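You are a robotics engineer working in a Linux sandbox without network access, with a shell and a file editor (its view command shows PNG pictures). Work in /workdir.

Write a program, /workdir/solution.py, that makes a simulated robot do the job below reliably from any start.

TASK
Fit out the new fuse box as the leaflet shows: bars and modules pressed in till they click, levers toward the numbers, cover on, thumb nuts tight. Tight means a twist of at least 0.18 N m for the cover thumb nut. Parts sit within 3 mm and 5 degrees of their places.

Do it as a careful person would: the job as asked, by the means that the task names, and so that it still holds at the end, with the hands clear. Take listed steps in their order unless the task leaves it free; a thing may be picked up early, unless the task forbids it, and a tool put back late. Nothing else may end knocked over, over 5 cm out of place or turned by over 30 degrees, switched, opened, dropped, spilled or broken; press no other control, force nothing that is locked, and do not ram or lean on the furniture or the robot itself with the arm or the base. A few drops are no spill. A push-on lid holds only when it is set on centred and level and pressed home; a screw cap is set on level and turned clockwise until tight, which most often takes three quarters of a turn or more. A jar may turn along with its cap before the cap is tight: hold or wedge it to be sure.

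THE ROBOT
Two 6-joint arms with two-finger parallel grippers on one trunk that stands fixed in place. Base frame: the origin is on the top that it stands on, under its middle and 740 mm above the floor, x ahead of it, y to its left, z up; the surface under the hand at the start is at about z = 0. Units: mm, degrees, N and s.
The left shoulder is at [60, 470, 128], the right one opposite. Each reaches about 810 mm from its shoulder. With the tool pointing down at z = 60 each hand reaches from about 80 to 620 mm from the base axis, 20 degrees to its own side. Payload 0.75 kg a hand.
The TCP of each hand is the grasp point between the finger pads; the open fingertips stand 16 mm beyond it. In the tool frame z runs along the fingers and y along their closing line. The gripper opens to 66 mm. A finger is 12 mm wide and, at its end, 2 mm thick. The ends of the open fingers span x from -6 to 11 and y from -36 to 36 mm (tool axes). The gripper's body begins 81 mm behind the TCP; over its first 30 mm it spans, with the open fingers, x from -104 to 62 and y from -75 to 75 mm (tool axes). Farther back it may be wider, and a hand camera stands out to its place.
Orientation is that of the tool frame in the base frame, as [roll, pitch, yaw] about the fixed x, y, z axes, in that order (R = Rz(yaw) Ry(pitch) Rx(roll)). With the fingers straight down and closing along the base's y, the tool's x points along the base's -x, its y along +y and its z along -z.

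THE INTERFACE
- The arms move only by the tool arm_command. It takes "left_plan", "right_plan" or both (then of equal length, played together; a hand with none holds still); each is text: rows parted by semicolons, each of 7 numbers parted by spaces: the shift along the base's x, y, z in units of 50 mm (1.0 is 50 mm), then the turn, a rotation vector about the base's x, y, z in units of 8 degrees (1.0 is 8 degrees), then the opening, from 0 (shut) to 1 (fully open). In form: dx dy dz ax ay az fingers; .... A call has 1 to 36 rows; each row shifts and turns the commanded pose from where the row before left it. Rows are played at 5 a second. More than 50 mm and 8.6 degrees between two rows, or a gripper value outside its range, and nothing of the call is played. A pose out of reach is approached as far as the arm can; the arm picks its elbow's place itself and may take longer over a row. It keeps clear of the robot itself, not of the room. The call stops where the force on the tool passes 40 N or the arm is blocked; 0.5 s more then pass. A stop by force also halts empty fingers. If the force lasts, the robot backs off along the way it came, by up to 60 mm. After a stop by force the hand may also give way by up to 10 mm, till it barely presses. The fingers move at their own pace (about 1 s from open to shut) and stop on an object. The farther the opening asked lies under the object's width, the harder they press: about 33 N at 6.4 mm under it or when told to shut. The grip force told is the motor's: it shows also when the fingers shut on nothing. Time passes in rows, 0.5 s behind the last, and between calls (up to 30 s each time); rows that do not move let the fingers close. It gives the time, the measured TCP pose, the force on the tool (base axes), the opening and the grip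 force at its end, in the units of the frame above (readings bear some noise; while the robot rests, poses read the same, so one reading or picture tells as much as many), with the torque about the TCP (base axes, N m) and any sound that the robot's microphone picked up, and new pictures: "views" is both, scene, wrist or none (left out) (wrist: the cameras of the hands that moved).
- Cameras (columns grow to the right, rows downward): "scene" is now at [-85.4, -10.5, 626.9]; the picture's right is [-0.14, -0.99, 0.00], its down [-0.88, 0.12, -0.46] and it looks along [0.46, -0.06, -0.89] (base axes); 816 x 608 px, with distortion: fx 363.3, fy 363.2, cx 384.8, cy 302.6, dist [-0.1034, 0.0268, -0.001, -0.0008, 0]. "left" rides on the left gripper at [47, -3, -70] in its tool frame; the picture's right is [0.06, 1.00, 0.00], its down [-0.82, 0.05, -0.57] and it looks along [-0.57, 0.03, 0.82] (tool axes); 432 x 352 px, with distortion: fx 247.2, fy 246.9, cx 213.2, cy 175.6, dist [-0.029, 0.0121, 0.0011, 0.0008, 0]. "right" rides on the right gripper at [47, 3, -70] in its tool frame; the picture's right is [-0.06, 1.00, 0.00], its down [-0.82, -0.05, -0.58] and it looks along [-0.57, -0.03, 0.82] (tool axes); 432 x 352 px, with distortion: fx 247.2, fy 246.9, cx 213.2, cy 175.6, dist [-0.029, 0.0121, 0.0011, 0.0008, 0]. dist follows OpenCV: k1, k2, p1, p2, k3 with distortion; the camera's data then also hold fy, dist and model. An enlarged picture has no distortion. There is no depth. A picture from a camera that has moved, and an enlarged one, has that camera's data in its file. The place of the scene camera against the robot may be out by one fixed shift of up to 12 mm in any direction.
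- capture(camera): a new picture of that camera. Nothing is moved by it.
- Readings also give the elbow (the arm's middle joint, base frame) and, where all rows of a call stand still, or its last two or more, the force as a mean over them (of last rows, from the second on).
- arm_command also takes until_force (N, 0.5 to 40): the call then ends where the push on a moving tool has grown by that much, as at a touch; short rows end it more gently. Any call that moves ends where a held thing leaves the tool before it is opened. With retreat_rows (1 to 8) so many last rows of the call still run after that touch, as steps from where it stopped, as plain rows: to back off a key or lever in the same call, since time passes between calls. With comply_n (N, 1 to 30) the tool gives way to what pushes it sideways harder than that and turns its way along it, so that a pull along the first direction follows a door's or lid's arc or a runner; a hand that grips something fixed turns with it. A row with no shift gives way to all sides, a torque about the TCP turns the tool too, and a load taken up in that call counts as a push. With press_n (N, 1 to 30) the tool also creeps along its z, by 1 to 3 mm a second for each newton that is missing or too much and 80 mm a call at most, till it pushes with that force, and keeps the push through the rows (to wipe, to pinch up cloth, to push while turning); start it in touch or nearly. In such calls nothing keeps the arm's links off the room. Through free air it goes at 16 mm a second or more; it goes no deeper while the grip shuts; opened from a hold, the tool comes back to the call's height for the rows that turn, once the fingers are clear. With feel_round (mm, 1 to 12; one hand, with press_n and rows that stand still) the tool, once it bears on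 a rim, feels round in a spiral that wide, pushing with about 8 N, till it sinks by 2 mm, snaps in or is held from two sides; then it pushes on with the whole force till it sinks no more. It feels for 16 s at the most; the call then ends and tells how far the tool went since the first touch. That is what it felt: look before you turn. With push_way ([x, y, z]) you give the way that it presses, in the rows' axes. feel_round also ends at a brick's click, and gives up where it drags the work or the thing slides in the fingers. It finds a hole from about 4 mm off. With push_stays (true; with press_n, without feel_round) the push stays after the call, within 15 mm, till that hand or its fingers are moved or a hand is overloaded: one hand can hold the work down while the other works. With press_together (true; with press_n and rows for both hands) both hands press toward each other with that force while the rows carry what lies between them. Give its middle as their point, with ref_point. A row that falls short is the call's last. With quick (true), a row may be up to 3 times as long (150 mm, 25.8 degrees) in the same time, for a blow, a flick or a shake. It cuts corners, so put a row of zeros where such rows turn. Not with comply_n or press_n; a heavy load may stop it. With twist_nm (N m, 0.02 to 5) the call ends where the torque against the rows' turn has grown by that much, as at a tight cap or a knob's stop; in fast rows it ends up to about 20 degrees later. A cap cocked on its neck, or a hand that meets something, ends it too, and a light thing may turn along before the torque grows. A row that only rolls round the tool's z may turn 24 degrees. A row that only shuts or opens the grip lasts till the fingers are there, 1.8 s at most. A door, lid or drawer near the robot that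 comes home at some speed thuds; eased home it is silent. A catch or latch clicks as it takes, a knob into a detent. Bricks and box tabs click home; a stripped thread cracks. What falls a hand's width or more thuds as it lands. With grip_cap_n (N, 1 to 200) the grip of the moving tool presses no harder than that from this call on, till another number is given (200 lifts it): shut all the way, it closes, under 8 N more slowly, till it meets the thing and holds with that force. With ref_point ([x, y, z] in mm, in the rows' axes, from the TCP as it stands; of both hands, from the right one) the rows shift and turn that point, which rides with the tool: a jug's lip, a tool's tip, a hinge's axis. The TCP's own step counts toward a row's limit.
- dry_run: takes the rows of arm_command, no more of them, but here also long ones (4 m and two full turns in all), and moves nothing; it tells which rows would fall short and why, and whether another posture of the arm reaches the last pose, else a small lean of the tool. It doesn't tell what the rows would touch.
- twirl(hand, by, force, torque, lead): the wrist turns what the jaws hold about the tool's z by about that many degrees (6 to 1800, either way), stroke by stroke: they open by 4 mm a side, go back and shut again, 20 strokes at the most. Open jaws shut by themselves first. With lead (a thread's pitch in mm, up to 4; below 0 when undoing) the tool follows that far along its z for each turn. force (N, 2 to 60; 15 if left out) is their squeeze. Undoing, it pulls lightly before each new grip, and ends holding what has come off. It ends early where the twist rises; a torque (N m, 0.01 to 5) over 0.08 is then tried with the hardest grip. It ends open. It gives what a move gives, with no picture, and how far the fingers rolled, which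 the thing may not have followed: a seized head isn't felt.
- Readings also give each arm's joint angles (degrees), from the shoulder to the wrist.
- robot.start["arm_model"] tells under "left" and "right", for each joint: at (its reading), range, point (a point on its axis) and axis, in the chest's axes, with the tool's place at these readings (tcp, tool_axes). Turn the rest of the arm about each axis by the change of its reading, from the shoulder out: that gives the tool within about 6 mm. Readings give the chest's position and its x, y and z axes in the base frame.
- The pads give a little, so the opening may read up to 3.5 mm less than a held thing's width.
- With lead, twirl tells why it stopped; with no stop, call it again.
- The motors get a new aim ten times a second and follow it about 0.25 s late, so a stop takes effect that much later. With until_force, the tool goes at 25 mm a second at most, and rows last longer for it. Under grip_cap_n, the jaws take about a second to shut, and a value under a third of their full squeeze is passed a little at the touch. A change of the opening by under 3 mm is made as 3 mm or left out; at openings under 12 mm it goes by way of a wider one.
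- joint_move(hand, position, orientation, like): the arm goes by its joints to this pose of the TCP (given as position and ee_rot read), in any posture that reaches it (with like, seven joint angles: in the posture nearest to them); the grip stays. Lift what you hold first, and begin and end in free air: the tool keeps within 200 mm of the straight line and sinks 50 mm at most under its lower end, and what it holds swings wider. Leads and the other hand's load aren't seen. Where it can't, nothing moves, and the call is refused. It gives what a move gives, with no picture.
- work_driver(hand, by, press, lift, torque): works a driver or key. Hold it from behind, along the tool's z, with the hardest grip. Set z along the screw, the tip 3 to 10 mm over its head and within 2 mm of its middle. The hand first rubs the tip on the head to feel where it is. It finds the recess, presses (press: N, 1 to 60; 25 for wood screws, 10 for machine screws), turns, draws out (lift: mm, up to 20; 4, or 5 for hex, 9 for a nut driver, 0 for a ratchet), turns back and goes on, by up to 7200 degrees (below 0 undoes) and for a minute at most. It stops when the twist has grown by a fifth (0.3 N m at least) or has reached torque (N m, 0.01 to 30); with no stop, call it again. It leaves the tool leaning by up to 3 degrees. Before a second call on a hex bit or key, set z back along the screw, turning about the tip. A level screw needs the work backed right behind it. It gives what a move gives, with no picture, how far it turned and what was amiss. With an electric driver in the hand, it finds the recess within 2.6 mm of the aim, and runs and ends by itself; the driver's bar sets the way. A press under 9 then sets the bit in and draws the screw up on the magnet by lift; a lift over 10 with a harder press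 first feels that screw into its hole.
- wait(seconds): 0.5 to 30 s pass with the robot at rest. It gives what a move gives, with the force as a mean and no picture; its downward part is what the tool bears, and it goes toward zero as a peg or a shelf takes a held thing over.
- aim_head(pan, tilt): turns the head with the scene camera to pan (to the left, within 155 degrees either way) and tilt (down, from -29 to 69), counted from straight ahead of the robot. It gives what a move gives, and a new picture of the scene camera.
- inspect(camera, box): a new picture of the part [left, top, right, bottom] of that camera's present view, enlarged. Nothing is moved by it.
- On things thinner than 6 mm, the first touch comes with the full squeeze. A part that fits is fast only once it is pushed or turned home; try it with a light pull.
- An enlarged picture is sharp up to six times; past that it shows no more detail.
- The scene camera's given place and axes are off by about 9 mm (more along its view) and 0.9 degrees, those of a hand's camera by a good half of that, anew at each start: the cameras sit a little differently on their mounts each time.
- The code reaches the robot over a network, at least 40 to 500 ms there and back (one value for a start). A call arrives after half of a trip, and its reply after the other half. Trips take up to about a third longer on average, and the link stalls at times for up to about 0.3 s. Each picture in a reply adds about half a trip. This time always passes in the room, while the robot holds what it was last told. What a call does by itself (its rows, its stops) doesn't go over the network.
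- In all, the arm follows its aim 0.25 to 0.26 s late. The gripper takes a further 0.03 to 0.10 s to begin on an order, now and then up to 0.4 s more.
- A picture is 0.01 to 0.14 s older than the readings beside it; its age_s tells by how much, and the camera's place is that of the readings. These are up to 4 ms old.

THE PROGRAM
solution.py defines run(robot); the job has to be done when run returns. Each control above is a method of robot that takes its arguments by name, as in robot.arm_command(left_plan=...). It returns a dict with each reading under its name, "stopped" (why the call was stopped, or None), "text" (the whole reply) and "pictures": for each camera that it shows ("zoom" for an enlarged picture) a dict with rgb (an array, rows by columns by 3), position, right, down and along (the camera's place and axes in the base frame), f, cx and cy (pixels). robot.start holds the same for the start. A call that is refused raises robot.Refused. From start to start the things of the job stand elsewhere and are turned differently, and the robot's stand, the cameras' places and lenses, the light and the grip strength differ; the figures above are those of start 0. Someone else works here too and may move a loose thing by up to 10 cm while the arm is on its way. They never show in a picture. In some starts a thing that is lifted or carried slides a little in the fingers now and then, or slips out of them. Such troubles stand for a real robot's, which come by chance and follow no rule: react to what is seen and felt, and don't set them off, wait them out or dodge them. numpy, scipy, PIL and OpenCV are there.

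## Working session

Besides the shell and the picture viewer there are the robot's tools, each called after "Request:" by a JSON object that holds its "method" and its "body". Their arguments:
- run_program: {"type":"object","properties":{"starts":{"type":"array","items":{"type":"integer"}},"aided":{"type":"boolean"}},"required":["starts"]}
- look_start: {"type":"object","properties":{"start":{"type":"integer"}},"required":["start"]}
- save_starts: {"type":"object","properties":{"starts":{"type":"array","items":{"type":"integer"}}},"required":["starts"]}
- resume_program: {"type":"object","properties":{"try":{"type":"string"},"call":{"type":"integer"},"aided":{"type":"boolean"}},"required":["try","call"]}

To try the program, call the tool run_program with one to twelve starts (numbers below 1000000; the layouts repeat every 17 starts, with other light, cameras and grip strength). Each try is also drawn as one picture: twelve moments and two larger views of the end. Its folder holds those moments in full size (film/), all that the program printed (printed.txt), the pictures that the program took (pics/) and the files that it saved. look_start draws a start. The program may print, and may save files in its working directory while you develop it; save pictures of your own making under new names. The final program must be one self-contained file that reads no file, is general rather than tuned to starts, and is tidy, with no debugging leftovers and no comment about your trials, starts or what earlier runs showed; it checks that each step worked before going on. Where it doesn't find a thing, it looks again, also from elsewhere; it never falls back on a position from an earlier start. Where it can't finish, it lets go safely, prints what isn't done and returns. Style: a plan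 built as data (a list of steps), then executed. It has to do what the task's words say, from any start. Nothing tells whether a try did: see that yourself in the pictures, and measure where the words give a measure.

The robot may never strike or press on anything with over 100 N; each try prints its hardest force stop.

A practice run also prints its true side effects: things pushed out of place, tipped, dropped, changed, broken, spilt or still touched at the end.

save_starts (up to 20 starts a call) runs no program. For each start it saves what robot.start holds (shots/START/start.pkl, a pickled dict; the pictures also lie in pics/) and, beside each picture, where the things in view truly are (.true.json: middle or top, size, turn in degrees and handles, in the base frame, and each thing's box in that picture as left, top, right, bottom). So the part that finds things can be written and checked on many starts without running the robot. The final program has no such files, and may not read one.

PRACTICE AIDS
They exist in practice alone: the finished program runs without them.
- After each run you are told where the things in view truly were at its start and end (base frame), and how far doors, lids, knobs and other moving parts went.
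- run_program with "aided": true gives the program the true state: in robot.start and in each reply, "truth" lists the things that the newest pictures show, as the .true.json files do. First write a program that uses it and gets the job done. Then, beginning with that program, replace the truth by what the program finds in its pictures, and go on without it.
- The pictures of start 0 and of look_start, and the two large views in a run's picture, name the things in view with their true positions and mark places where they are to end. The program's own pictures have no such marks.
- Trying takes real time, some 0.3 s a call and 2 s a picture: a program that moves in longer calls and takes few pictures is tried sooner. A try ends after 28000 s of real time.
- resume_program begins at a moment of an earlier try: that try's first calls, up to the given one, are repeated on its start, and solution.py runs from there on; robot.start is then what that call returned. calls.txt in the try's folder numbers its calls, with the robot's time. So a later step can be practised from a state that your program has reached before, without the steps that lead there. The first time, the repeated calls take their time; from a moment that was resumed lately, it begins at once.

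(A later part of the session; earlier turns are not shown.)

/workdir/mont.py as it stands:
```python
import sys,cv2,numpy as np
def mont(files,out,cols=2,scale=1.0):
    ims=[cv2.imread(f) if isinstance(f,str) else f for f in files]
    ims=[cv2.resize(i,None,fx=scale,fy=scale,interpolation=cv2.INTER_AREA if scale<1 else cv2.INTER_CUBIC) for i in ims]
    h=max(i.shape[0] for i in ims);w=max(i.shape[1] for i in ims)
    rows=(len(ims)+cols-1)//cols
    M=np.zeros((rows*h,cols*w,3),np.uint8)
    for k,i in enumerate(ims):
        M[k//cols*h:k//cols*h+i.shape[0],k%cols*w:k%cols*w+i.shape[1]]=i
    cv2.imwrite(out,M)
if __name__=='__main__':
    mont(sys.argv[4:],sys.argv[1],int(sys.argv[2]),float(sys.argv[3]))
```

View /workdir/runs/036_start117/film.png

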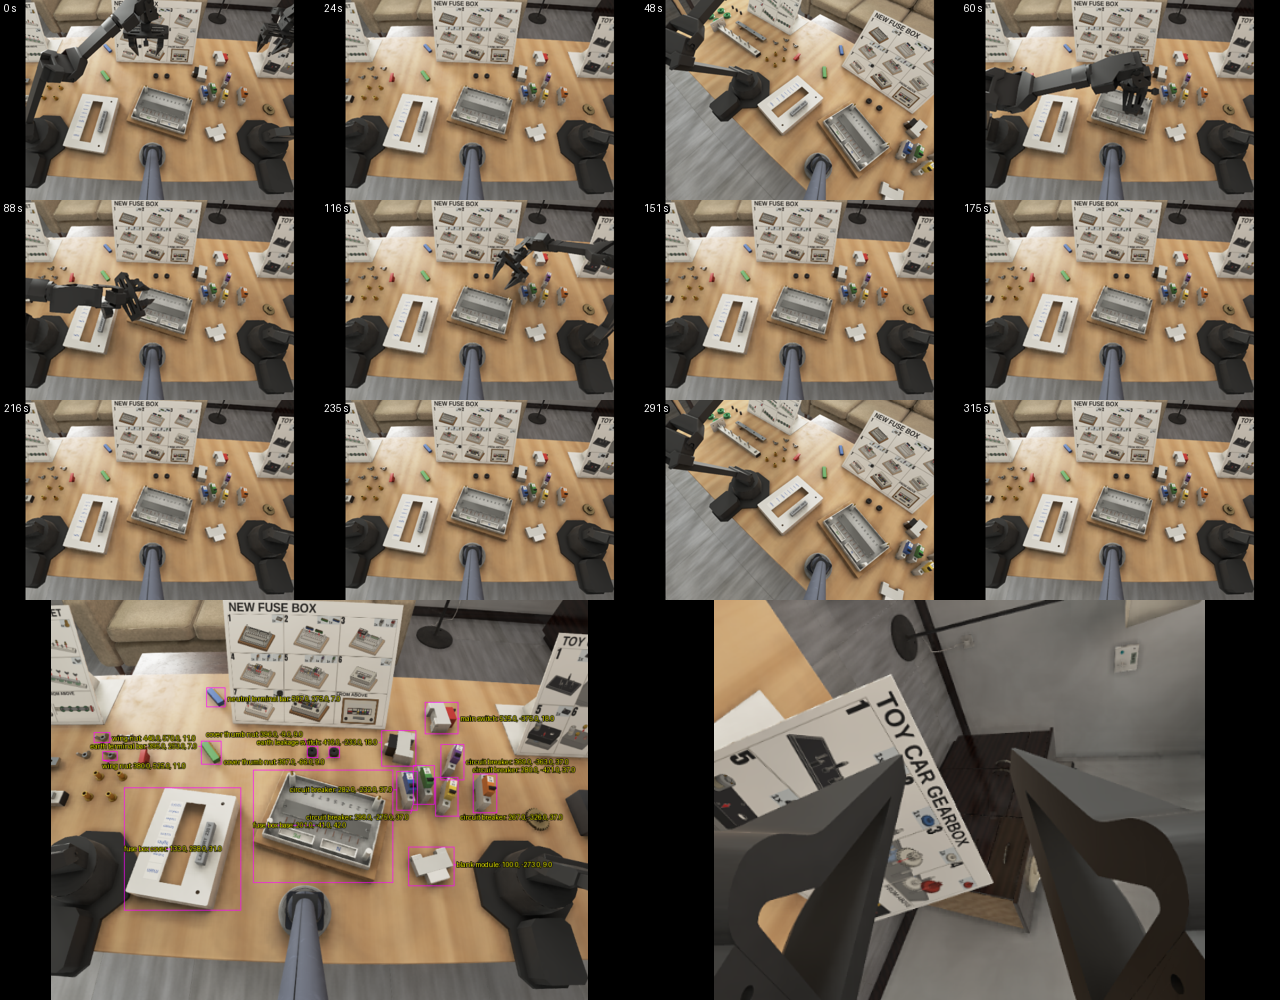

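```bash
cd /workdir; cat lga; ./lga 036_start116 577 622; echo; grep -E "TROUBLE|STATE" runs/036_start118/log.txt | cut -c1-120
```

```text
#!/bin/bash
awk -v a=${2:-0} -v b=${3:-999999} '$1>=a && $1<=b && $1 ~ /^[0-9]+$/' /workdir/runs/$1/log.txt | cut -c1-170
577 c714 t951 TRUTH cover [ 1.   1.   0.8  0.   0.  -0. ] [263. -30.]
578 c714 t951 leg first thumb nut left 34 17.26 False False [246.6 221.4   0. ] [0. 0. 1.]
579 c716 t955 loose first thumb nut 0.61 0.59 0.73 [ 1.6  0.2  0.7 -0.   0.1 -0. ]
580 c718 t959 at 28 [ 0.4  1.1 -0.3  0.1  0.1  0.1] [-3.1, 3.3, 0.0]
581 c719 t959 loose first thumb nut 0.66 0.27 0.78 [ 0.4 -0.1 -0.6  0.3  0.1 -0. ]
582 c720 t961 at 10 [-0.8 -0.7  0.3 -0.2  0.1 -0. ] [1.4, -0.4, 1.9]
583 c721 t961 loose first thumb nut 0.63 0.64 0.77 [-0.4  0.4  0.4  0.2  0.3 -0. ]
584 c722 t962 at 0 [-0.1  0.1 -0.   0.2 -0.1 -0. ] [-0.7, -1.5, 1.0]
585 c723 t962 loose first thumb nut 0.62 0.63 0.73 [ 0.  -0.1 -0.1 -0.1 -0.2 -0. ]
586 c723 t962 grip [ 0.1  0.  -0.1  0.1 -0.3 -0.1]
587 c725 t964 load 0.43 0.54 24.50 [-0.9 -0.  -1.7 -0.7  0.9  0.2]
588 c727 t966 load 0.76 0.76 24.50 [-0.4 -0.1  0.5 -0.1 -0.4 -0. ]
589 c729 t970 load 0.77 0.77 24.50 [ 0.1  0.1 -0.2  0.2  0.2 -0.1]
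590 c731 t974 down [ 0.8 -2.1  0.4 -0.5  0.1 -0. ] [-0.7, 1.9, 9.1]
591 c736 t978 loose first thumb nut 0.68 0.69 0.76 [ 0.8 -2.7 -0.1  0.2  0.  -0. ]
592 c737 t980 leg first thumb nut left 31 0.89 True False [199.   65.   74.2] [0. 0. 1.]
593 c739 t987 loose first thumb nut 0.73 0.74 0.75 [-0.8 -0.1 -1.9  0.  -0.2 -0. ]
594 c740 t989 at 28 [ 0.5  1.   0.9 -0.2  0.2  0.1] [-0.5, -0.6, 0.9]
595 c741 t989 loose first thumb nut 0.63 0.65 0.71 [ 0.2 -0.7  1.2 -0.2 -0.3  0. ]
596 c742 t991 at 10 [ 0.4  0.1  0.  -0.1  0.   0.1] [0.5, -0.4, 1.5]
597 c743 t991 loose first thumb nut 0.60 0.59 0.72 [ 0.2 -0.1  0.1 -0.3  0.2 -0. ]
598 c744 t993 at 0 [-0.5 -0.2 -0.4 -0.  -0.1  0. ] [0.4, 0.1, -0.2]
599 c745 t993 loose first thumb nut 0.56 0.56 0.69 [-0.3 -0.3  0.5  0.5 -0.1 -0. ]
600 c745 t993 grip [ 0.2 -0.4 -0.7 -0.  -0.5  0. ]
601 c747 t994 load 0.51 0.53 24.50 [-0.9  0.1  0.4 -0.6 -0.  -0.1]
602 c749 t996 load 0.77 0.60 24.50 [-0.2  0.   0.2  0.  -0.3  0.1]
603 c751 t1001 load 0.65 0.56 24.50 [-0.2 -0.  -0.1 -0.1 -0.5  0. ]
604 c751 t1001 base 0.61 [ 0.8 -1.9  0.6 -0.7 -0.1 -0.3]
605 c751 t1001 hover [-0.4 -2.5 46.2 -0.1  0.5  0.1]
606 c753 t1003 load 0.66 0.54 24.50 [-0.   0.  -0.2 -0.1 -0.2  0.1]
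607 c753 t1003 base 0.56 [-0.  -0.3  0.  -0.1  0.  -0.1]
608 c753 t1003 line 0.00 35 [ 0.8 -1.8  0.8  0.1  0.  -0.1]
609 c755 t1005 load 0.69 0.58 24.50 [-0.1 -0.1  0.   0.  -0.2  0. ]
610 c755 t1005 base 0.54 [ 0.  -0.1  0.4 -0.  -0.   0. ]
611 c755 t1005 line 0.00 22 [ 0.7 -0.  -0.7  0.1  0.1 -0.1]
612 c757 t1007 load 0.69 0.54 24.50 [-0.1 -0.1  0.  -0.  -0.1  0. ]
613 c757 t1007 base 0.49 [-0.2  0.1 -0.1  0.2  0.1 -0.1]
614 c757 t1007 line 0.00 15 [-0.9  1.3 -1.1  0.1 -0.4  0. ]
615 c759 t1009 load 0.38 0.61 25.00 [ -0.5   0.1  -1.7   0.3 -19.7   0.2]
616 c759 t1009 base 0.53 [-0.   0.5  0.1 -0.   0.3  0.1]
617 c759 t1009 lowered [  1.1   1.    8.2  17.4 -10.6  -0. ] [-0.3, 0.5, 10.9] False False
618 c760 t1011 TROUBLE first thumb nut it has slid in the fingers
619 c764 t1017 find red 0.39 2
620 c764 t1017 follow True [0. 0. 0. 0. 0. 0.]
621 c766 t1017 find dark 0.44 1
622 c766 t1017 again -2.00 []

51 c115 t202 STATE prep call 115
122 c204 t341 STATE 0 call 204
126 c208 t352 TROUBLE earth bar it is not where it was seen
171 c276 t450 TROUBLE earth bar the left arm was stopped (stopped in row 7 (left hand): the held thing left the tool; th
244 c373 t587 STATE 1 call 373
300 c434 t678 STATE 2 call 434
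370 c519 t806 STATE 3 call 519
406 c554 t850 STATE 4 call 554
442 c589 t893 STATE 5 call 589
478 c624 t940 STATE 6 call 624
514 c658 t982 STATE 7 call 658
564 c715 t1073 STATE 8 call 715
614 c773 t1152 STATE 9 call 773
647 c806 t1200 STATE 10 call 806
745 c936 t1526 STATE 11 call 936
852 c1084 t1873 STATE 12 call 1084
```

```bash
cd /workdir; ./lg 036_start130 122 245;  ./lg 036_start130 393 426; grep TRUTH runs/036_start130/log.txt; cat p3.py
```

```text
122 c226 t399 TRUTH neutral bar [0.1 0.3 0.5 0.  0.  1. ] [263.  -1.]
123 c226 t399 leg earth bar left 21 41.36 False False [567.6 500.5   7. ] [0. 1. 0.]
131 c237 t419 grip [ 0.4 -0.4 -0.1 -0.4  0.2 -0. ]
135 c245 t436 down [ 0.2 -0.5  0.5  0.3  0.   0.2] [-3.7, -0.2, 5.2]
137 c251 t444 leg earth bar left 34 18.17 False False [114.2 251.9   0. ] [0. 0. 1.]
145 c260 t459 grip [-0.2  1.1  0.9 -0.3 -0.  -0.1]
149 c268 t478 down [ 0.3  0.3 -0.8  0.1 -0.4 -0.1] [-3.0, 3.0, 14.3]
151 c274 t486 leg earth bar left 1 1.01 True False [210.2  47.7  35.5] [0. 0. 1.]
159 c283 t501 grip [ 0.1  0.3 -0.1 -0.1 -0.1 -0.1]
164 c289 t514 hover [ 0.8 -0.1 61.3  0.3  0.5  0.3]
167 c291 t517 line 0.00 24 [ 0.4  1.2 -0.  -0.2  0.7  0.4]
170 c293 t520 line 0.00 12 [ 0.7  0.1  0.4 -0.   0.2 -0.1]
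173 c295 t523 lowered [-1.4 -0.3  2.  -0.2  0.9  0.1] [-0.2, 0.9, 3.8] False False
176 c298 t527 pressed 10 False [-2.3 -0.2  2.9  0.1  1.6 -0.2] [-0.2, -0.2, 2.5]
179 c301 t531 pressed 14 False [-2.6 -0.1  3.5  0.2  2.1 -0.2] [0.5, -0.7, 5.0]
182 c304 t536 pressed 18 False [-2.8 -0.1  4.1  0.1  2.6 -0.1] [-0.7, 0.0, 3.8]
185 c307 t540 pressed 22 True [-2.9  0.   2.7  0.1  2.4  0. ] [1.0, -2.1, 2.5]
188 c310 t544 pressed 27 True [-2.9  0.   2.7  0.2  2.4 -0. ] [-0.5, 0.8, 1.1]
191 c313 t548 pressed 32 True [-2.8  0.   2.6  0.3  2.5 -0.1] [1.0, -1.1, 1.3]
194 c316 t553 pressed 36 True [-2.8  0.   2.3  0.3  2.5 -0.1] [1.0, -1.5, -0.1]
195 c316 t553 TROUBLE earth bar it does not go home
197 c321 t562 follow True [0. 0. 0. 0. 0. 0.]
198 c322 t562 seat? earth bar 0.42 [ 0.3 -0.  -1.2  0.9 -0.4 -0.1]
210 c341 t562 again -1.00 []
211 c341 t562 leg earth bar left 0 0.41 True True [210.2  47.7  35.5] [0. 0. 1.]
219 c349 t603 grip [ 1.9  1.  -2.7 -2.8  2.   0.5]
225 c355 t611 pressed 10 True [-2.6  0.3  3.4  0.1  2.9 -0.5] [0.1, -0.3, -1.7]
228 c358 t615 pressed 14 True [-2.6  0.3  3.5  0.3  2.9 -0.5] [-1.0, 1.2, -2.6]
231 c361 t620 pressed 18 True [-2.6  0.4  3.4  0.5  2.9 -0.6] [-1.1, 1.8, 1.4]
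234 c364 t624 pressed 22 True [-2.6  0.4  3.4  0.6  3.1 -0.7] [1.0, -1.7, 1.8]
237 c367 t629 pressed 27 True [-2.6  0.4  3.3  0.4  3.2 -0.8] [0.2, -1.4, 1.8]
240 c370 t633 pressed 32 True [-2.5  0.4  3.1  0.6  3.2 -0.8] [0.0, -0.4, -2.5]
243 c373 t637 pressed 36 True [-2.6  0.2  3.4  0.2  3.2 -0.4] [-0.6, -1.3, -0.4]
244 c373 t637 TROUBLE earth bar it does not go home
393 c555 t906 TROUBLE earth bar it does not go home
395 c560 t915 follow True [0. 0. 0. 0. 0. 0.]
396 c561 t915 seat? earth bar 0.43 [ 0.1  0.5 -0.4  0.9 -0.1 -0.3]
408 c580 t915 again -1.00 []
409 c580 t915 leg earth bar left 0 0.41 True True [210.2  47.7  35.5] [0. 0. 1.]
417 c588 t955 grip [-1.1  0.2  0.2 -1.  -0.6 -0.1]
423 c594 t963 pressed 10 True [-0.3 -0.4  0.7 -1.2  0.5 -0.1] [-0.3, 1.3, -2.1]
425 c598 t968 on seat earth bar 0.69 0.65 [-1.5 -0.4  2.2 -0.9  2.5 -0.1]
426 c599 t970 STATE 1 call 599
122 c226 t399 TRUTH neutral bar [0.1 0.3 0.5 0.  0.  1. ] [263.  -1.]
427 c600 t970 TRUTH earth bar [  -0.2    0.4    0.5   -0.    -0.  -180. ] [263.  -1.]
477 c659 t1073 TRUTH main switch [ 0.4  0.3  0.7  0.   0.  -0. ] [263.  -1.]
530 c719 t1179 TRUTH earth leakage switch [ 0.7  0.7  0.7  0.   0.  -0. ] [263.  -1.]
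569 c756 t1241 TRUTH yellow breaker [-0.2  0.9  0.7  0.   0.  -0. ] [263.  -1.]
605 c791 t1297 TRUTH blue breaker [ 0.1  0.1  0.7  0.   0.  -0. ] [263.  -1.]
647 c832 t1364 TRUTH orange breaker [-1.   1.2  0.7  0.   0.  -0. ] [263.  -1.]
697 c891 t1466 TRUTH green breaker [ 1.3  0.6  0.7  0.   0.  -0. ] [263.  -1.]
744 c949 t1569 TRUTH purple breaker [ 0.4  0.7  0.7  0.   0.  -0. ] [263.  -1.]
791 c1007 t1679 TRUTH blank module [0.5 0.9 0.7 0.  0.  1. ] [263.  -1.]
866 c1071 t1778 TRUTH cover [-0.1  1.   0.8  0.   0.  -0. ] [263.  -1.]
from lib import *
class R: pass
def mapimg(t,step=None,extra=()):
    things=t.things()+FIXTURES+[(LEAFLET_STEPS,T) for T in t.leaflets]
    h=relief(things);im=np.dstack([np.clip(h*2.5,0,255),np.clip(h*2.5,0,255),np.clip(np.maximum(h,t.clutter)*2.5,0,255)]).astype(np.uint8)
    if step is not None: im[relief([(step.kind.shape,t.loose[step])])>0]=(0,255,0)
    return cv2.resize(im[130:440,120:840][::-1,::-1],None,fx=2,fy=2,interpolation=cv2.INTER_NEAREST)
def why(job,st):
    t=job.table;room=t.room(st);T=t.loose[st]
    for arm in job.arms:
        for k,g in enumerate(st.kind.grips):
            tool=(T@g.T)[None];q=joints_for(arm.shoulder,tool);m=joint_margin(q)[0];m2=joint_margin(joints_for(arm.shoulder,raised(tool,45)))[0]
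            if tool[0,2,2]<-0.3 and m>-5:
                f,b=room.for_hand(tool,g.opening);print(arm.hand,k,'m %.0f %.0f f %.0f b %.0f fa %.0f'%(m,m2,f[0],b[0],room.for_forearm(arm.shoulder,q)[0]),'cost %.1f'%grip_costs(arm,g,T[None],room,45)[0])
if __name__=='__main__':
    ims=[]
    for run,state,k,at in (('029_start60','0',1,None),('029_start69','8',9,None),('029_start67','6',7,(306,-281,104))):
        r=R();r.Refused=Exception;job=restore(r,f'runs/{run}/state_{state}.pkl');t=job.table;st=PLAN[k]
        if at: t.loose[st]=shift(*at[:2])@turn(2,at[2]+180)@st.kind.rests[1]
        print(run);why(job,st);ims.append(mapimg(t,st))
    mont(ims,'view/a.png',1,0.8)
```

```bash
cd /workdir; cd runs/036_start130; python ../../mont.py /workdir/view/a.png 3 0.7 n0169.jpg n0172.jpg n0175.jpg n0181.jpg n0184.jpg n0193.jpg n0218.jpg n0220.jpg n0425.jpg; cd ../..; ./lga 036_start130 159 196;  ./lga 036_start130 211 226
```

```text
159 c283 t501 grip [ 0.1  0.3 -0.1 -0.1 -0.1 -0.1]
160 c285 t504 load 0.58 0.58 12.90 [-0.5  0.1 -0.4  0.1 -0.2  0.1]
161 c287 t506 load 0.67 0.68 12.90 [-0.2  0.   0.2 -0.  -0.1  0. ]
162 c289 t514 load 0.65 0.64 12.90 [-0.1  0.1  0.1 -0.1  0.  -0. ]
163 c289 t514 base 0.57 [ 0.2 -0.  -1.   0.2 -0.4 -0.2]
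164 c289 t514 hover [ 0.8 -0.1 61.3  0.3  0.5  0.3]
165 c291 t517 load 0.68 0.68 12.90 [ 0.1  0.1 -0.1 -0.2  0.2 -0. ]
166 c291 t517 base 0.55 [-0.1 -0.  -0.2  0.4  0.1 -0.1]
167 c291 t517 line 0.00 24 [ 0.4  1.2 -0.  -0.2  0.7  0.4]
168 c293 t520 load 0.69 0.69 12.90 [-0.3  0.1  0.2 -0.1 -0.3 -0. ]
169 c293 t520 base 0.53 [-0.1  0.2 -0.1  0.   0.1  0.1]
170 c293 t520 line 0.00 12 [ 0.7  0.1  0.4 -0.   0.2 -0.1]
171 c295 t523 load 0.60 0.61 12.90 [ 0.5  0.1 -0.6 -0.1  0.7 -0.1]
172 c295 t523 base 0.51 [ 0.1 -0.1  0.2 -0.   0.1  0. ]
173 c295 t523 lowered [-1.4 -0.3  2.  -0.2  0.9  0.1] [-0.2, 0.9, 3.8] False False
174 c298 t527 load 0.60 0.63 12.90 [ 0.8  0.1 -0.9 -0.3  0.9  0.2]
175 c298 t527 base 0.51 [-0.1 -0.2  0.1 -0.   0.   0. ]
176 c298 t527 pressed 10 False [-2.3 -0.2  2.9  0.1  1.6 -0.2] [-0.2, -0.2, 2.5]
177 c301 t531 load 0.61 0.64 12.90 [ 0.6  0.  -0.7 -0.1  0.6 -0. ]
178 c301 t531 base 0.52 [-0.2  0.3 -0.2  0.   0.   0. ]
179 c301 t531 pressed 14 False [-2.6 -0.1  3.5  0.2  2.1 -0.2] [0.5, -0.7, 5.0]
180 c304 t536 load 0.61 0.61 12.90 [ 0.5 -0.1 -0.5  0.2  0.6 -0.2]
181 c304 t536 base 0.52 [ 0.   0.  -0.1  0.   0.   0. ]
182 c304 t536 pressed 18 False [-2.8 -0.1  4.1  0.1  2.6 -0.1] [-0.7, 0.0, 3.8]
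183 c307 t540 load 0.58 0.59 12.90 [ 0.  -0.1 -0.1  0.4  0.4 -0.2]
184 c307 t540 base 0.52 [ 0.1 -0.2  0.  -0.1  0.1 -0.1]
185 c307 t540 pressed 22 True [-2.9  0.   2.7  0.1  2.4  0. ] [1.0, -2.1, 2.5]
186 c310 t544 load 0.59 0.59 12.90 [ 0.1 -0.1 -0.1  0.4  0.4 -0.1]
187 c310 t544 base 0.53 [ 0.2  0.1 -0.   0.1 -0.1  0.1]
188 c310 t544 pressed 27 True [-2.9  0.   2.7  0.2  2.4 -0. ] [-0.5, 0.8, 1.1]
189 c313 t548 load 0.59 0.59 12.90 [ 0.1 -0.2 -0.3  0.3  0.2 -0.1]
190 c313 t548 base 0.52 [-0.  -0.1  0.  -0.  -0.  -0. ]
191 c313 t548 pressed 32 True [-2.8  0.   2.6  0.3  2.5 -0.1] [1.0, -1.1, 1.3]
192 c316 t553 load 0.59 0.60 12.90 [ 0.1 -0.2 -0.6  0.3  0.1 -0.2]
193 c316 t553 base 0.52 [-0.  0.  0. -0.  0.  0.]
194 c316 t553 pressed 36 True [-2.8  0.   2.3  0.3  2.5 -0.1] [1.0, -1.5, -0.1]
195 c316 t553 TROUBLE earth bar it does not go home
196 c321 t562 find blue 0.44 2
211 c341 t562 leg earth bar left 0 0.41 True True [210.2  47.7  35.5] [0. 0. 1.]
212 c343 t594 loose earth bar 0.65 0.64 0.62 [ 1.9 -1.6  3.6 -4.1 -4.  -0. ]
213 c344 t598 at 28 [-0.2  1.8 -0.5 -0.1  0.1  0.3] [1.9, -4.0, -0.2]
214 c345 t598 loose earth bar 0.73 0.73 0.67 [-1.4  1.1 -2.6  3.4  2.7 -0.1]
215 c346 t600 at 10 [-0.7  0.3 -1.  -0.  -0.1  0.1] [-0.5, 2.7, -0.6]
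216 c347 t600 loose earth bar 0.65 0.65 0.44 [ 0.3 -0.   0.1  0.3 -0.6  0.1]
217 c348 t603 at 0 [-0.3 -0.1 -0.1  0.1 -0.1  0.1] [-0.5, -0.8, 0.9]
218 c349 t603 loose earth bar 0.64 0.65 0.46 [-1.6 -1.8  2.4 -1.5  2.9 -0.5]
219 c349 t603 grip [ 1.9  1.  -2.7 -2.8  2.   0.5]
220 c351 t606 load 0.60 0.60 12.90 [ 0.4  0.8 -0.7 -1.9  0.3  0.6]
221 c352 t606 load 0.81 0.81 12.90 [ 0.  0. -0. -0.  0. -0.]
222 c352 t606 base 0.52 [ 0.   0.2 -1.1  0.5 -0.1 -0.2]
223 c355 t611 load 0.80 0.79 12.90 [ 0.  -0.  -0.   0.1  0.  -0.1]
224 c355 t611 base 0.52 [-0.1 -0.2 -0.1  0.   0.  -0. ]
225 c355 t611 pressed 10 True [-2.6  0.3  3.4  0.1  2.9 -0.5] [0.1, -0.3, -1.7]
226 c358 t615 load 0.77 0.73 12.90 [ 0.1 -0.  -0.1  0.2  0.1 -0.1]
```

View /workdir/view/a.png

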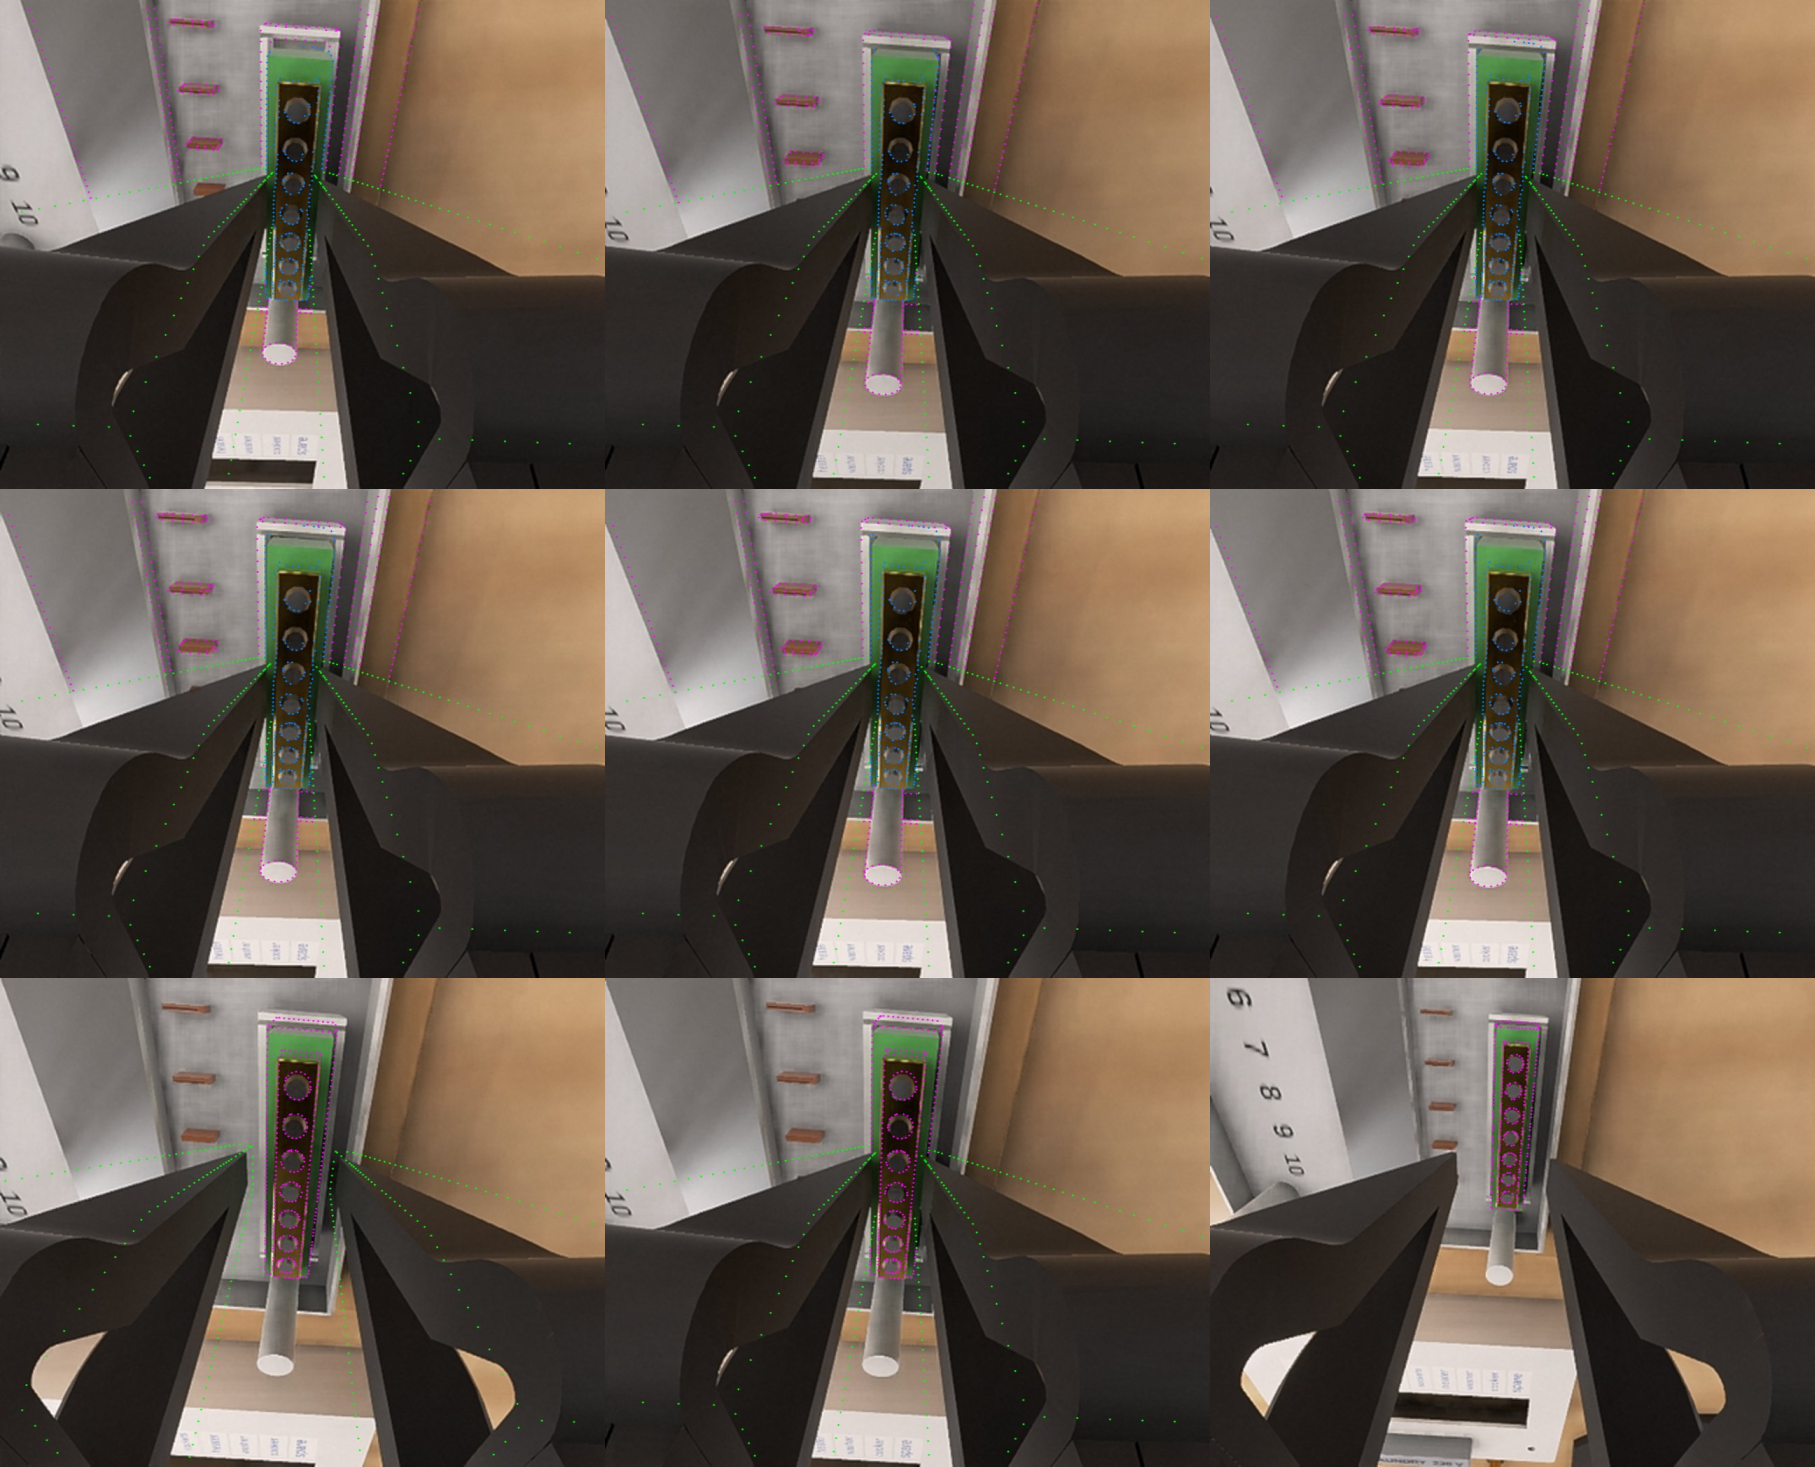

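```bash
cd /workdir; sed -n 1,300p src/d_vision.py
```

```text
# ---------------------------------------------------------------------------
# Pictures
# ---------------------------------------------------------------------------

def camera_pose(picture):
    axes = np.column_stack([picture["right"], picture["down"], picture["along"]])
    return pose(picture["position"], Rotation.from_matrix(axes).as_matrix())


def tone_of(rgb):
    """Colours on a scale on which a change of light is only a shift."""
    return np.log(np.asarray(rgb, np.float32) + 40.0)


PALETTE = np.array(list(COLOURS.values()), float)


@lru_cache(maxsize=None)
def colour_table(colour):
    """For each cell of the colour cube, how much it looks like a colour in light, in shade or under glare."""
    own, wooden = PALETTE[colour], COLOUR_NAMES[colour] in ("table", "wood")
    looks = [own * light * (1 + warm * (1 - light) * np.array([0.25, 0, -0.35]))
             for light in (0.5, 0.62, 0.75, 0.88, 1.0 if np.ptp(own) < 50 else 0.38) for warm in (0, 1)]
    looks += [own + glare * (250 - own) for glare in np.linspace(0, 0.2 if own.max() < 60 else 0.4, 5)]
    looks += [np.minimum(own * light, 250) for light in (1.15, 1.3)]
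    cells = tone_of(np.stack(np.meshgrid(*[np.arange(43) * 6 + 3] * 3, indexing="ij"), -1))
    vivid = 0.0 if wooden else np.ptp(tone_of(own))
    weights = np.array([[1, 1, 1], [1, 0, -1], [-1, 2, -1]]).T / (0.36, 0.07 + 0.06 * vivid, 0.06 + 0.08 * vivid)
    far = np.min([np.sum(((cells - tone_of(look)) @ weights) ** 2, -1) for look in looks], 0)
    return np.float32(1.0 / (1.0 + (far / 4.0) ** 3))


def sample(image, pixels):
    """Interpolated values of an image at an (n, m, 2) array of pixels; zero outside it."""
    return cv2.remap(image, pixels.astype(np.float32), None, cv2.INTER_LINEAR)


class View:
    """An undistorted picture, with the best guess of where its camera was.

    `things` are always pairs of a shape and its pose."""

    def __init__(self, picture, T=None):
        self.rgb = np.ascontiguousarray(picture["rgb"])
        self.height, self.width = self.rgb.shape[:2]
        self.f, self.centre = picture["f"], np.array([picture["cx"], picture["cy"]])
        self.T = camera_pose(picture) if T is None else T
        self.tone = cv2.GaussianBlur(tone_of(self.rgb), (0, 0), 0.8)
        self.colour_cells = tuple(np.moveaxis(cv2.GaussianBlur(self.rgb, (0, 0), 0.7) // 6, -1, 0))
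        self.maps = {}

    @property
    def eye(self):
        return self.T[:3, 3]

    def project(self, points):
        local = (points - self.eye) @ self.T[:3, :3]
        return self.centre + self.f * local[..., :2] / np.maximum(local[..., 2:], 1.0)

    def rays(self, pixels):
        flat = (np.asarray(pixels, float) - self.centre) / self.f
        return np.concatenate([flat, np.ones(flat.shape[:-1] + (1,))], -1) @ self.T[:3, :3].T

    def on_plane(self, pixels, height):
        rays = self.rays(pixels)
        return self.eye + rays * ((height - self.eye[2]) / np.minimum(rays[..., 2], -1e-3))[..., None]

    def shows(self, pixels, border=3):
        return np.all((pixels > border) & (pixels < np.array([self.width, self.height]) - 1 - border), -1)

    def scale(self, point):
        """Pixels to the millimetre at a point."""
        return self.f / size(point - self.eye)

    def hidden(self, points, things):
        behind = np.zeros(len(points), bool)
        for shape, T in things:
            behind |= ~shape.sees(apply(inverse(T), self.eye), apply(inverse(T), points))
        return behind

    def render(self, pixels, things):
        """For each pixel the thing that it should show (-1 for the table), its colour, its shading and its depth."""
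        rays, nearest = self.rays(pixels), np.full(len(pixels), np.inf)
        which, colours, shade = np.full(len(pixels), -1), np.zeros(len(pixels), int), np.ones(len(pixels))
        for index, (shape, T) in enumerate(things):
            depth, plane = shape.cast(apply(inverse(T), self.eye), rays @ T[:3, :3])
            front = depth < nearest
            which[front], nearest[front] = index, depth[front]
            colours[front] = shape.colours[shape.plane_piece[plane[front]]]
            shade[front] = 0.68 + 0.32 * (shape.planes[plane[front], :3] @ T[2, :3])
        return which, colours, shade, nearest

    def silhouette(self, things, grow=0):
        mask = np.zeros((self.height, self.width), np.uint8)
        for shape, T in things:
            for vertices, _ in shape.pieces:
                corners = np.clip(self.project(apply(T, vertices)), -1e4, 1e4).round().astype(np.int32)
                cv2.fillConvexPoly(mask, cv2.convexHull(corners), 1)
        return cv2.dilate(mask, np.ones((2 * grow + 1,) * 2, np.uint8)) > 0

    def likeness(self, colour):
        """How much each pixel looks like a colour, from 0 to 1."""
        if colour not in self.maps:
            self.maps[colour] = colour_table(colour)[self.colour_cells]
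        return self.maps[colour]

    @cached_property
    def ground(self):
        """1 where the bare table shows: smooth patches, of which a good part has its colour."""
        x, y = self.slopes(0.5)
        warmth = self.tone[..., 0] - self.tone[..., 2]
        smooth = np.sum(x * x + y * y, -1) < 0.045 ** 2
        smooth &= (self.likeness(0) > 0.3) | ((self.tone.min(-1) > tone_of(150)) & (warmth > -0.04))
        count, patches = cv2.connectedComponents(cv2.erode(np.uint8(smooth), np.ones((2, 2), np.uint8)), connectivity=4)
        areas = np.bincount(patches.ravel(), minlength=count)
        wooden = np.bincount(patches.ravel(), ((self.likeness(0) > 0.5) & (warmth > 0.27)).ravel(), count)
        bare = (wooden > 0.25 * areas) & (areas > 25) & (np.arange(count) > 0)
        return cv2.dilate(np.float32(bare[patches]), np.ones((3, 3), np.uint8))

    def slopes(self, blur):
        if ("slopes", blur) not in self.maps:
            smooth = cv2.GaussianBlur(self.tone, (0, 0), blur)
            self.maps["slopes", blur] = cv2.Sobel(smooth, -1, 1, 0) / 8, cv2.Sobel(smooth, -1, 0, 1) / 8
        return self.maps["slopes", blur]

    def ridges(self, blur):
        """The strength of the edges times the cosine and sine of twice their direction, spread by `blur` pixels."""
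        if ("ridges", blur) not in self.maps:
            x, y = self.slopes(0.3)
            xx, yy, xy = np.sum(x * x, -1), np.sum(y * y, -1), np.sum(x * y, -1)
            double = np.dstack([yy - xx, -2 * xy]) / (xx + yy + 0.03 ** 2)[..., None]
            double = cv2.GaussianBlur(double, (0, 0), blur) * max(1.0, 0.7 * blur)
            self.maps["ridges", blur] = double / np.maximum(size(double), 1.0)[..., None]
        return self.maps["ridges", blur]


# ---------------------------------------------------------------------------
# Fitting a shape to pictures by its edges
# ---------------------------------------------------------------------------

def agreement(step, expected, faint):
    """How much a step in tone looks like an edge with the expected step, from 0 to 1.

    Shadows change the brightness much more than the hue, so only a great step in brightness is relied on."""
    squared, brightness = np.sum(step * step, -1), expected.mean(-1, keepdims=True)
    step = step - 0.45 * step.mean(-1, keepdims=True)
    expected = expected - brightness + 0.55 * (brightness - np.clip(brightness, -0.4, 0.4))
    lean = np.sum(step * expected, -1) / (size(step) + 1e-4) - 0.35 * size(expected)
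    return squared / (squared + faint ** 2) * np.clip(0.75 + lean / 0.18, 0, 1)


class Outline:
    """The edges of a thing that a view should show, and the step in tone across each."""

    def __init__(self, view, shape, T, others=(), most=500):
        points, ways, _ = shape.edges
        index = np.flatnonzero(view.shows(view.project(apply(T, points))))
        index = index[::1 + len(index) // (3 * most)]
        index = index[shape.edges_seen(apply(inverse(T), view.eye), index)]
        index = index[~view.hidden(apply(T, points[index]), others)]
        index = index[np.unique(view.project(apply(T, points[index])) // 3 @ (1, 1000), return_index=True)[1]]
        self.view, self.index, self.local, self.ways = view, index, points[index], ways[index]
        self.place(T)
        sides = np.vstack([self.pixels + 0.7 * self.normals, self.pixels - 0.7 * self.normals])
        _, colours, shade, _ = view.render(sides, [(shape, T), *others])
        self.steps = np.subtract(*tone_of(PALETTE[colours] * shade[:, None]).reshape(2, -1, 3))
        self.offsets = self.strengths = None

    def place(self, T):
        points = apply(T, self.local)
        self.pixels = self.view.project(points)
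        self.along = unit(self.view.project(points + self.ways @ T[:3, :3].T * 0.2) - self.pixels)
        self.normals = self.along[:, ::-1] * (1, -1)

    def search(self, T, reach):
        """Finds the candidate edges within `reach` pixels across each sample."""
        self.place(T)
        steps = np.arange(-reach - 2, reach + 2.01, 0.5)
        line = self.pixels[:, None] + steps[:, None] * self.normals[:, None]
        corner = (self.view.width - 1, self.view.height - 1)
        profile = sum(sample(self.view.tone, np.clip(line + side * self.along[:, None], 0, corner)) for side in (-1.5, 0, 1.5))
        change = (profile[:, 2:] - profile[:, :-2]) / 3
        slope = size(change)
        before, here, after = slope[:, :-4], slope[:, 2:-2], slope[:, 4:]
        peak = (here >= slope[:, 1:-3]) & (here > slope[:, 3:-1])
        self.offsets = steps[3:-3] + np.clip((after - before) / (2 * (2 * here - before - after) + 1e-6), -0.5, 0.5)
        self.strengths = peak * agreement(change[:, 2:-2], self.steps[:, None], 0.04)

    def match(self, T, spread):
        """Distances to the most likely edges, their weights, and the rates by a small move of the thing."""
        points = apply(T, self.local)
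        distance = self.offsets - np.sum((self.view.project(points) - self.pixels) * self.normals, 1)[:, None]
        weight = self.strengths * np.exp(-0.5 * (distance / spread) ** 2)
        best = (np.arange(len(points)), weight.argmax(1))
        local = (points - self.view.eye) @ self.view.T[:3, :3]
        rate = np.c_[self.normals, -np.sum(self.normals * local[:, :2], 1) / local[:, 2]] * self.view.f / local[:, 2:]
        rate = rate @ self.view.T[:3, :3].T
        return distance[best], weight[best], np.c_[rate, np.radians(np.cross(points - T[:3, 3], rate))]


@dataclass
class Fit:
    """A fitted pose, how well it is known, and the share of its edges that were found."""
    T: np.ndarray
    information: np.ndarray
    quality: float
    view: View = None


NO_FIT = Fit(np.eye(4), np.zeros((6, 6)), 0.0)


def fit_edges(view, shape, T, prior, others=(), reaches=(8, 4, 2), expected=None):
    """Moves the shape from T till its edges meet the view's. `prior` weighs the pose `expected` (T unless given)."""
    expected = T if expected is None else expected
    fit = Fit(T, np.zeros((6, 6)), 0.0)
    for stage, reach in enumerate(reaches):
        if stage % 2 == 0:
            outline = Outline(view, shape, T, others)
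        if len(outline.local) < 12:
            break
        outline.search(T, reach)
        for spread in np.geomspace(reach / 1.5, max(reach / 4, 0.8), 4):
            distance, weight, rate = outline.match(T, spread)
            scaled = weight / (0.3 * spread ** 2) / max(1.0, len(weight) / 80.0)
            information = rate.T @ (rate * scaled[:, None])
            pull = rate.T @ (scaled * distance) + prior @ difference(expected, T)
            T = moved(T, np.linalg.solve(information + prior, pull))
            fit = Fit(T, information, float(weight.mean()), view)
    return fit


def hunt(view, shape, T, prior, others=()):
    """The pose near T, within the prior's spread, whose edges agree best with the view; by a narrowing search."""
    outline = Outline(view, shape, T, others, 110)
    if len(outline.local) < 12:
        return T
    normals = outline.normals[None, :, :, None].astype(np.float32)
    factor = np.linalg.cholesky(np.linalg.inv(prior))
    pixels = np.sqrt(np.mean(np.sum(np.square(outline_rates(outline, T) @ factor), 1)))
    blurs = [blur for blur in (6.0, 4.5, 3.0) if blur < pixels / 2] + [2.4, 1.8, 1.4, 1.0, 1.0]
    moves = RANDOM.standard_normal((int(np.clip(100 * pixels, 500, 3000)), 6)) @ factor.T
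    for blur in blurs:
        slopes, seen = view.slopes(blur), view.project(apply(moved(T, moves), outline.local))
        change = sample(slopes[0], seen) * normals[:, :, 0] + sample(slopes[1], seen) * normals[:, :, 1]
        score = agreement(change, outline.steps, 0.07 / blur).mean(1) - 0.002 * np.sum(moves @ prior * moves, 1)
        best = moves[np.argsort(-score)[:16]]
        moves = np.vstack([best, np.repeat(best, 20, 0) + RANDOM.standard_normal((320, 16)) / 8 @ (best - best.mean(0))])
    return moved(T, best[0])


def outline_rates(outline, T):
    outline.search(T, 1)
    return outline.match(T, 1.0)[2]


def as_seen(view, shape, T, others):
    """The shape with only those edges that a view shows well, each just where it shows it."""
    outline, twin = Outline(view, shape, T, others, 2000), copy.copy(shape)
    if len(outline.local):
        outline.search(T, 2)
        distance, weight, rate = outline.match(T, 1.5)
        points = outline.local + (rate[:, :3] * (distance / size(rate[:, :3]) ** 2)[:, None]) @ T[:3, :3]
        if np.sum(weight > 0.35) > 40:
            twin.edges = tuple(values[weight > 0.35] for values in (points, outline.ways, shape.edges[2][outline.index]))
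    return twin


def balanced(shares, amounts):
    """A mean of the colours' shares that is low where one colour is missing, even a rare one."""
    weights = np.sqrt(amounts) + 1e-6
    return np.exp(np.sum(weights * np.log(shares + 0.1), 0) / weights.sum(0)) - 0.1


def colour_match(view, shape, T, others=()):
    """How far the thing's pixels have its colours. Those lost in glare may have any."""
    corners = view.project(apply(T, shape.vertices))
    pixels = RANDOM.uniform(corners.min(0), corners.max(0), (1500, 2))
    pixels = pixels[view.shows(pixels)]
    which, colours, _, _ = view.render(pixels, [(shape, T), *others])
    found, amounts = np.unique(colours[which == 0], return_counts=True)
    glare = np.float32(view.rgb.min(-1) > 240) / 2
    shares = [sample(np.maximum(view.likeness(colour), glare), pixels[None, (which == 0) & (colours == colour)]).mean()
              for colour in found]
    return float(balanced(np.array(shares), amounts)) if shares else 0.0


def sight(view, shape, T, prior, others=(), tries=1):
    """Finds the shape near T. Further tries start from the best so far."""
    best = Fit(T, np.zeros((6, 6)), -1.0)
    for attempt in range(tries):
        fit = fit_edges(view, shape, hunt(view, shape, best.T, prior * (1, 3)[attempt % 2], others), prior, others, (4, 2, 2), T)
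        best = max(best, fit, key=lambda fit: fit.quality)
    return best


# ---------------------------------------------------------------------------
# Searching a picture for a thing that rests on the table
```

```bash
cd /workdir; cat bench.py b3.py | head -70; grep -h -E " pressed [0-9]+ True| TRUTH " runs/033*/log.txt runs/036*/log.txt | cut -c1-110 | awk '{$1="";$2="";$3="";print}' | cut -c1-70 | awk '/pressed/{p=p" | "$2" z="$0} /TRUTH/{print p" => "$0;p=""}' | sed -E 's/z= +pressed [0-9]+ True//g; s/\[[-0-9., ]*$//' | cut -c1-200 | grep -v -E "^ =>" | awk -F'|' 'NF>2' | head -40
```

```text
"""recorded picks: for each the loose views, the load views (with the base pose where known)"""
from lib import *
import re
def picks(run):
    out=[];step=None;cur=None;L=[l.split() for l in open(run+'/log.txt') if re.match(r'\d+ c\d',l)]
    names=[s.name for s in PLAN];loose=[]
    for i,w in enumerate(L):
        t=' '.join(w[3:]);p=run+'/n%04d.pkl'%int(w[0])
        if t.startswith('leg '): step=[s for s in PLAN if t[4:].startswith(s.name)][0];loose=[];m=t[4+len(step.name):].split();gi=m[1]
        elif t.startswith('loose '): loose.append(p)
        elif t.startswith('grip '): cur=dict(step=step,grip=step.kind.grips[int(gi)],loose=list(loose),load=[],run=run);out.append(cur)
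        elif t.startswith('load '):
            nb=run+'/n%04d.pkl'%int(L[i+1][0]) if L[i+1][3]=='base' else None
            cur['load'].append((p,nb,float(w[6])))
    return out
def poses(p): return pickle.load(open(p,'rb'))['poses']
def start_pose(pk):
    P=poses(pk['loose'][-1]);g=pk['grip'];off=difference(inverse(P[1])@P[0],inverse(g.T))
    return moved(inverse(g.T),off*(1,0,1,0,1,0))
# replay of in-hand tracking, without and with a pretended slide
import lib
from bench import *
def track(view,tool,shape,H,w,others,first,par):
    T,others=tool@H,[(fingers(round(w)),tool),*others]
    kept,slid=(np.linalg.inv(swayed(apply(tool,FINGER_END),T,spreads(*e,axes=tool))) for e in (((1,.8,1,.6,1.2,.6) if first else (.6,.5,.6,.4,.7,.4)),(3.5,.6,3.5,.8,7,.8)))
    near=fit_edges(view,shape,T,kept,others,(5,3,2) if first else (3,2,2));far=sight(view,shape,T,slid,others,2)
    fit=far if far.quality>max(par[0]*near.quality,par[1]) else near
    return (inverse(tool)@fit.T if size(difference(fit.T,T))>0.7 else H),near.quality,far.quality
def err(sh,A,B): return size(apply(A,sh.vertices)-apply(B,sh.vertices)).mean()
par=eval(sys.argv[1]);Q=[];E=[]
for run in sys.argv[2:]:
    for pk in picks(run):
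        if len(pk['load'])<3: continue
        st=pk['step'];sh=st.kind.shape;H=H0=start_pose(pk);box=assembly(tuple(PLAN[:PLAN.index(st)]));out=[];sl=[]
        for k,(p,nb,w) in enumerate(pk['load'][:7]):
            v,P=noted(p);tool=P[1];others=[(box,poses(nb)[0])] if nb else []
            if k in(2,4):
                wrong=shift(*FINGER_END)@shift(RANDOM.normal(0,2.5),0,RANDOM.normal(0,2.5))@turn(1,RANDOM.normal(0,6))@shift(*-FINGER_END)@H
                G,a,b=track(v,tool,sh,wrong,w,others,False,par);sl.append('%.0f>%.1f(%.2f %.2f)'%(err(sh,wrong,H),err(sh,G,H),a,b));E.append(err(sh,G,H))
            H,a,b=track(v,tool,sh,H,w,others,k==0,par);Q.append((a,b));out.append('%.1f(%.2f %.2f)'%(err(sh,H,H0),a,b))
            if k==0: sh=as_seen(v,sh,tool@H,[(fingers(round(w)),tool)])
        if err(sh,H,H0)>2 or max(E[-len(sl):])>2: print(run[-2:],st.name[:10],st.kind.grips.index(pk['grip']),*out,'|',*sl,flush=True)
Q=np.array(Q);print(np.percentile(Q[:,0],[0,5,50]),np.percentile(Q[:,1]/Q[:,0],[50,95,99,100]),np.percentile(E,[50,90,100]))
 | 18  [ 0.6 -0.1 1.3 -0.4 0.2 0.2] [0.9, -1.0, 1.8] | 22  [ 0.6 -0.1 0.5 -0.6 0.5 0.3] [1.1, -0.4, 3.9] =>    TRUTH blue breaker [1. 0.5 0.7 0. 0. 0. ] [ 285. -239.]
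 | 22  [ 0.8 -0.2 1.3 0. 0.4 0.5] [0.5, 1.0, 0.0] | 27  [ 0.8 -0.1 0.3 0.1 0.5 0.6] [0.0, 0.5, 0.8] =>    TRUTH orange breaker [1.1 0. 0.7 0. 0. 0. ] [ 253. -214.]
 | 14  [ 0.2 -0. 1.4 -0.3 -0.2 0.4] [0.9, 0.7, -1.2] | 18  [ 0.1 0. 0.3 -0.3 -0.3 0.3] [0.0, 0.6, 2.0] =>    TRUTH main switch [-0. -0.7 0.7 0. 0. 1. ] [255. -28.]
 | 14  [ 0. -0. 1.2 0.4 0.4 0.3] [1.2, 0.7, -2.3] | 18  [-0.1 0. 0.5 0.4 0.4 0.3] [0.0, 0.6, -3.4] =>    TRUTH blue breaker [ 0. -0.4 0.7 0. 0. -0. ] [255. -28.]
 | 14  [ 0.8 -0. 1.2 0.5 0.4 0.3] [0.5, 0.6, -0.3] | 18  [0.6 0. 0.2 0.5 0.5 0.4] [0.6, 0.9, -0.2] =>    TRUTH green breaker [1. 0. 0.7 0. 0. 0. ] [246. -38.]
 | 14  [ 0.5 0.2 1.3 0.2 -1.1 0.3] [-1.6, -2.1, -3.0] | 18  [ 0.6 0.1 0.5 0.1 -1.3 0.2] [-1.5, -1.1, -1.6] =>    TRUTH orange breaker [0. 0.5 0.7 0. 0. 0. ] [ 286. -107.]
 | 22  [-2.9 0. 2.7 0.1 2.4 0. ] [1.0, -2.1, 2.5] | 27  [-2.9 0. 2.7 0.2 2.4 -0. ] [-0.5, 0.8, 1.1] | 32  [-2.8 0. 2.6 0.3 2.5 -0.1] [1.0, -1.1, 1.3] | 36  [-2.8 0. 2.3 0.3 2.5 -0.1] [1.0, -1.5, -0.1]
```

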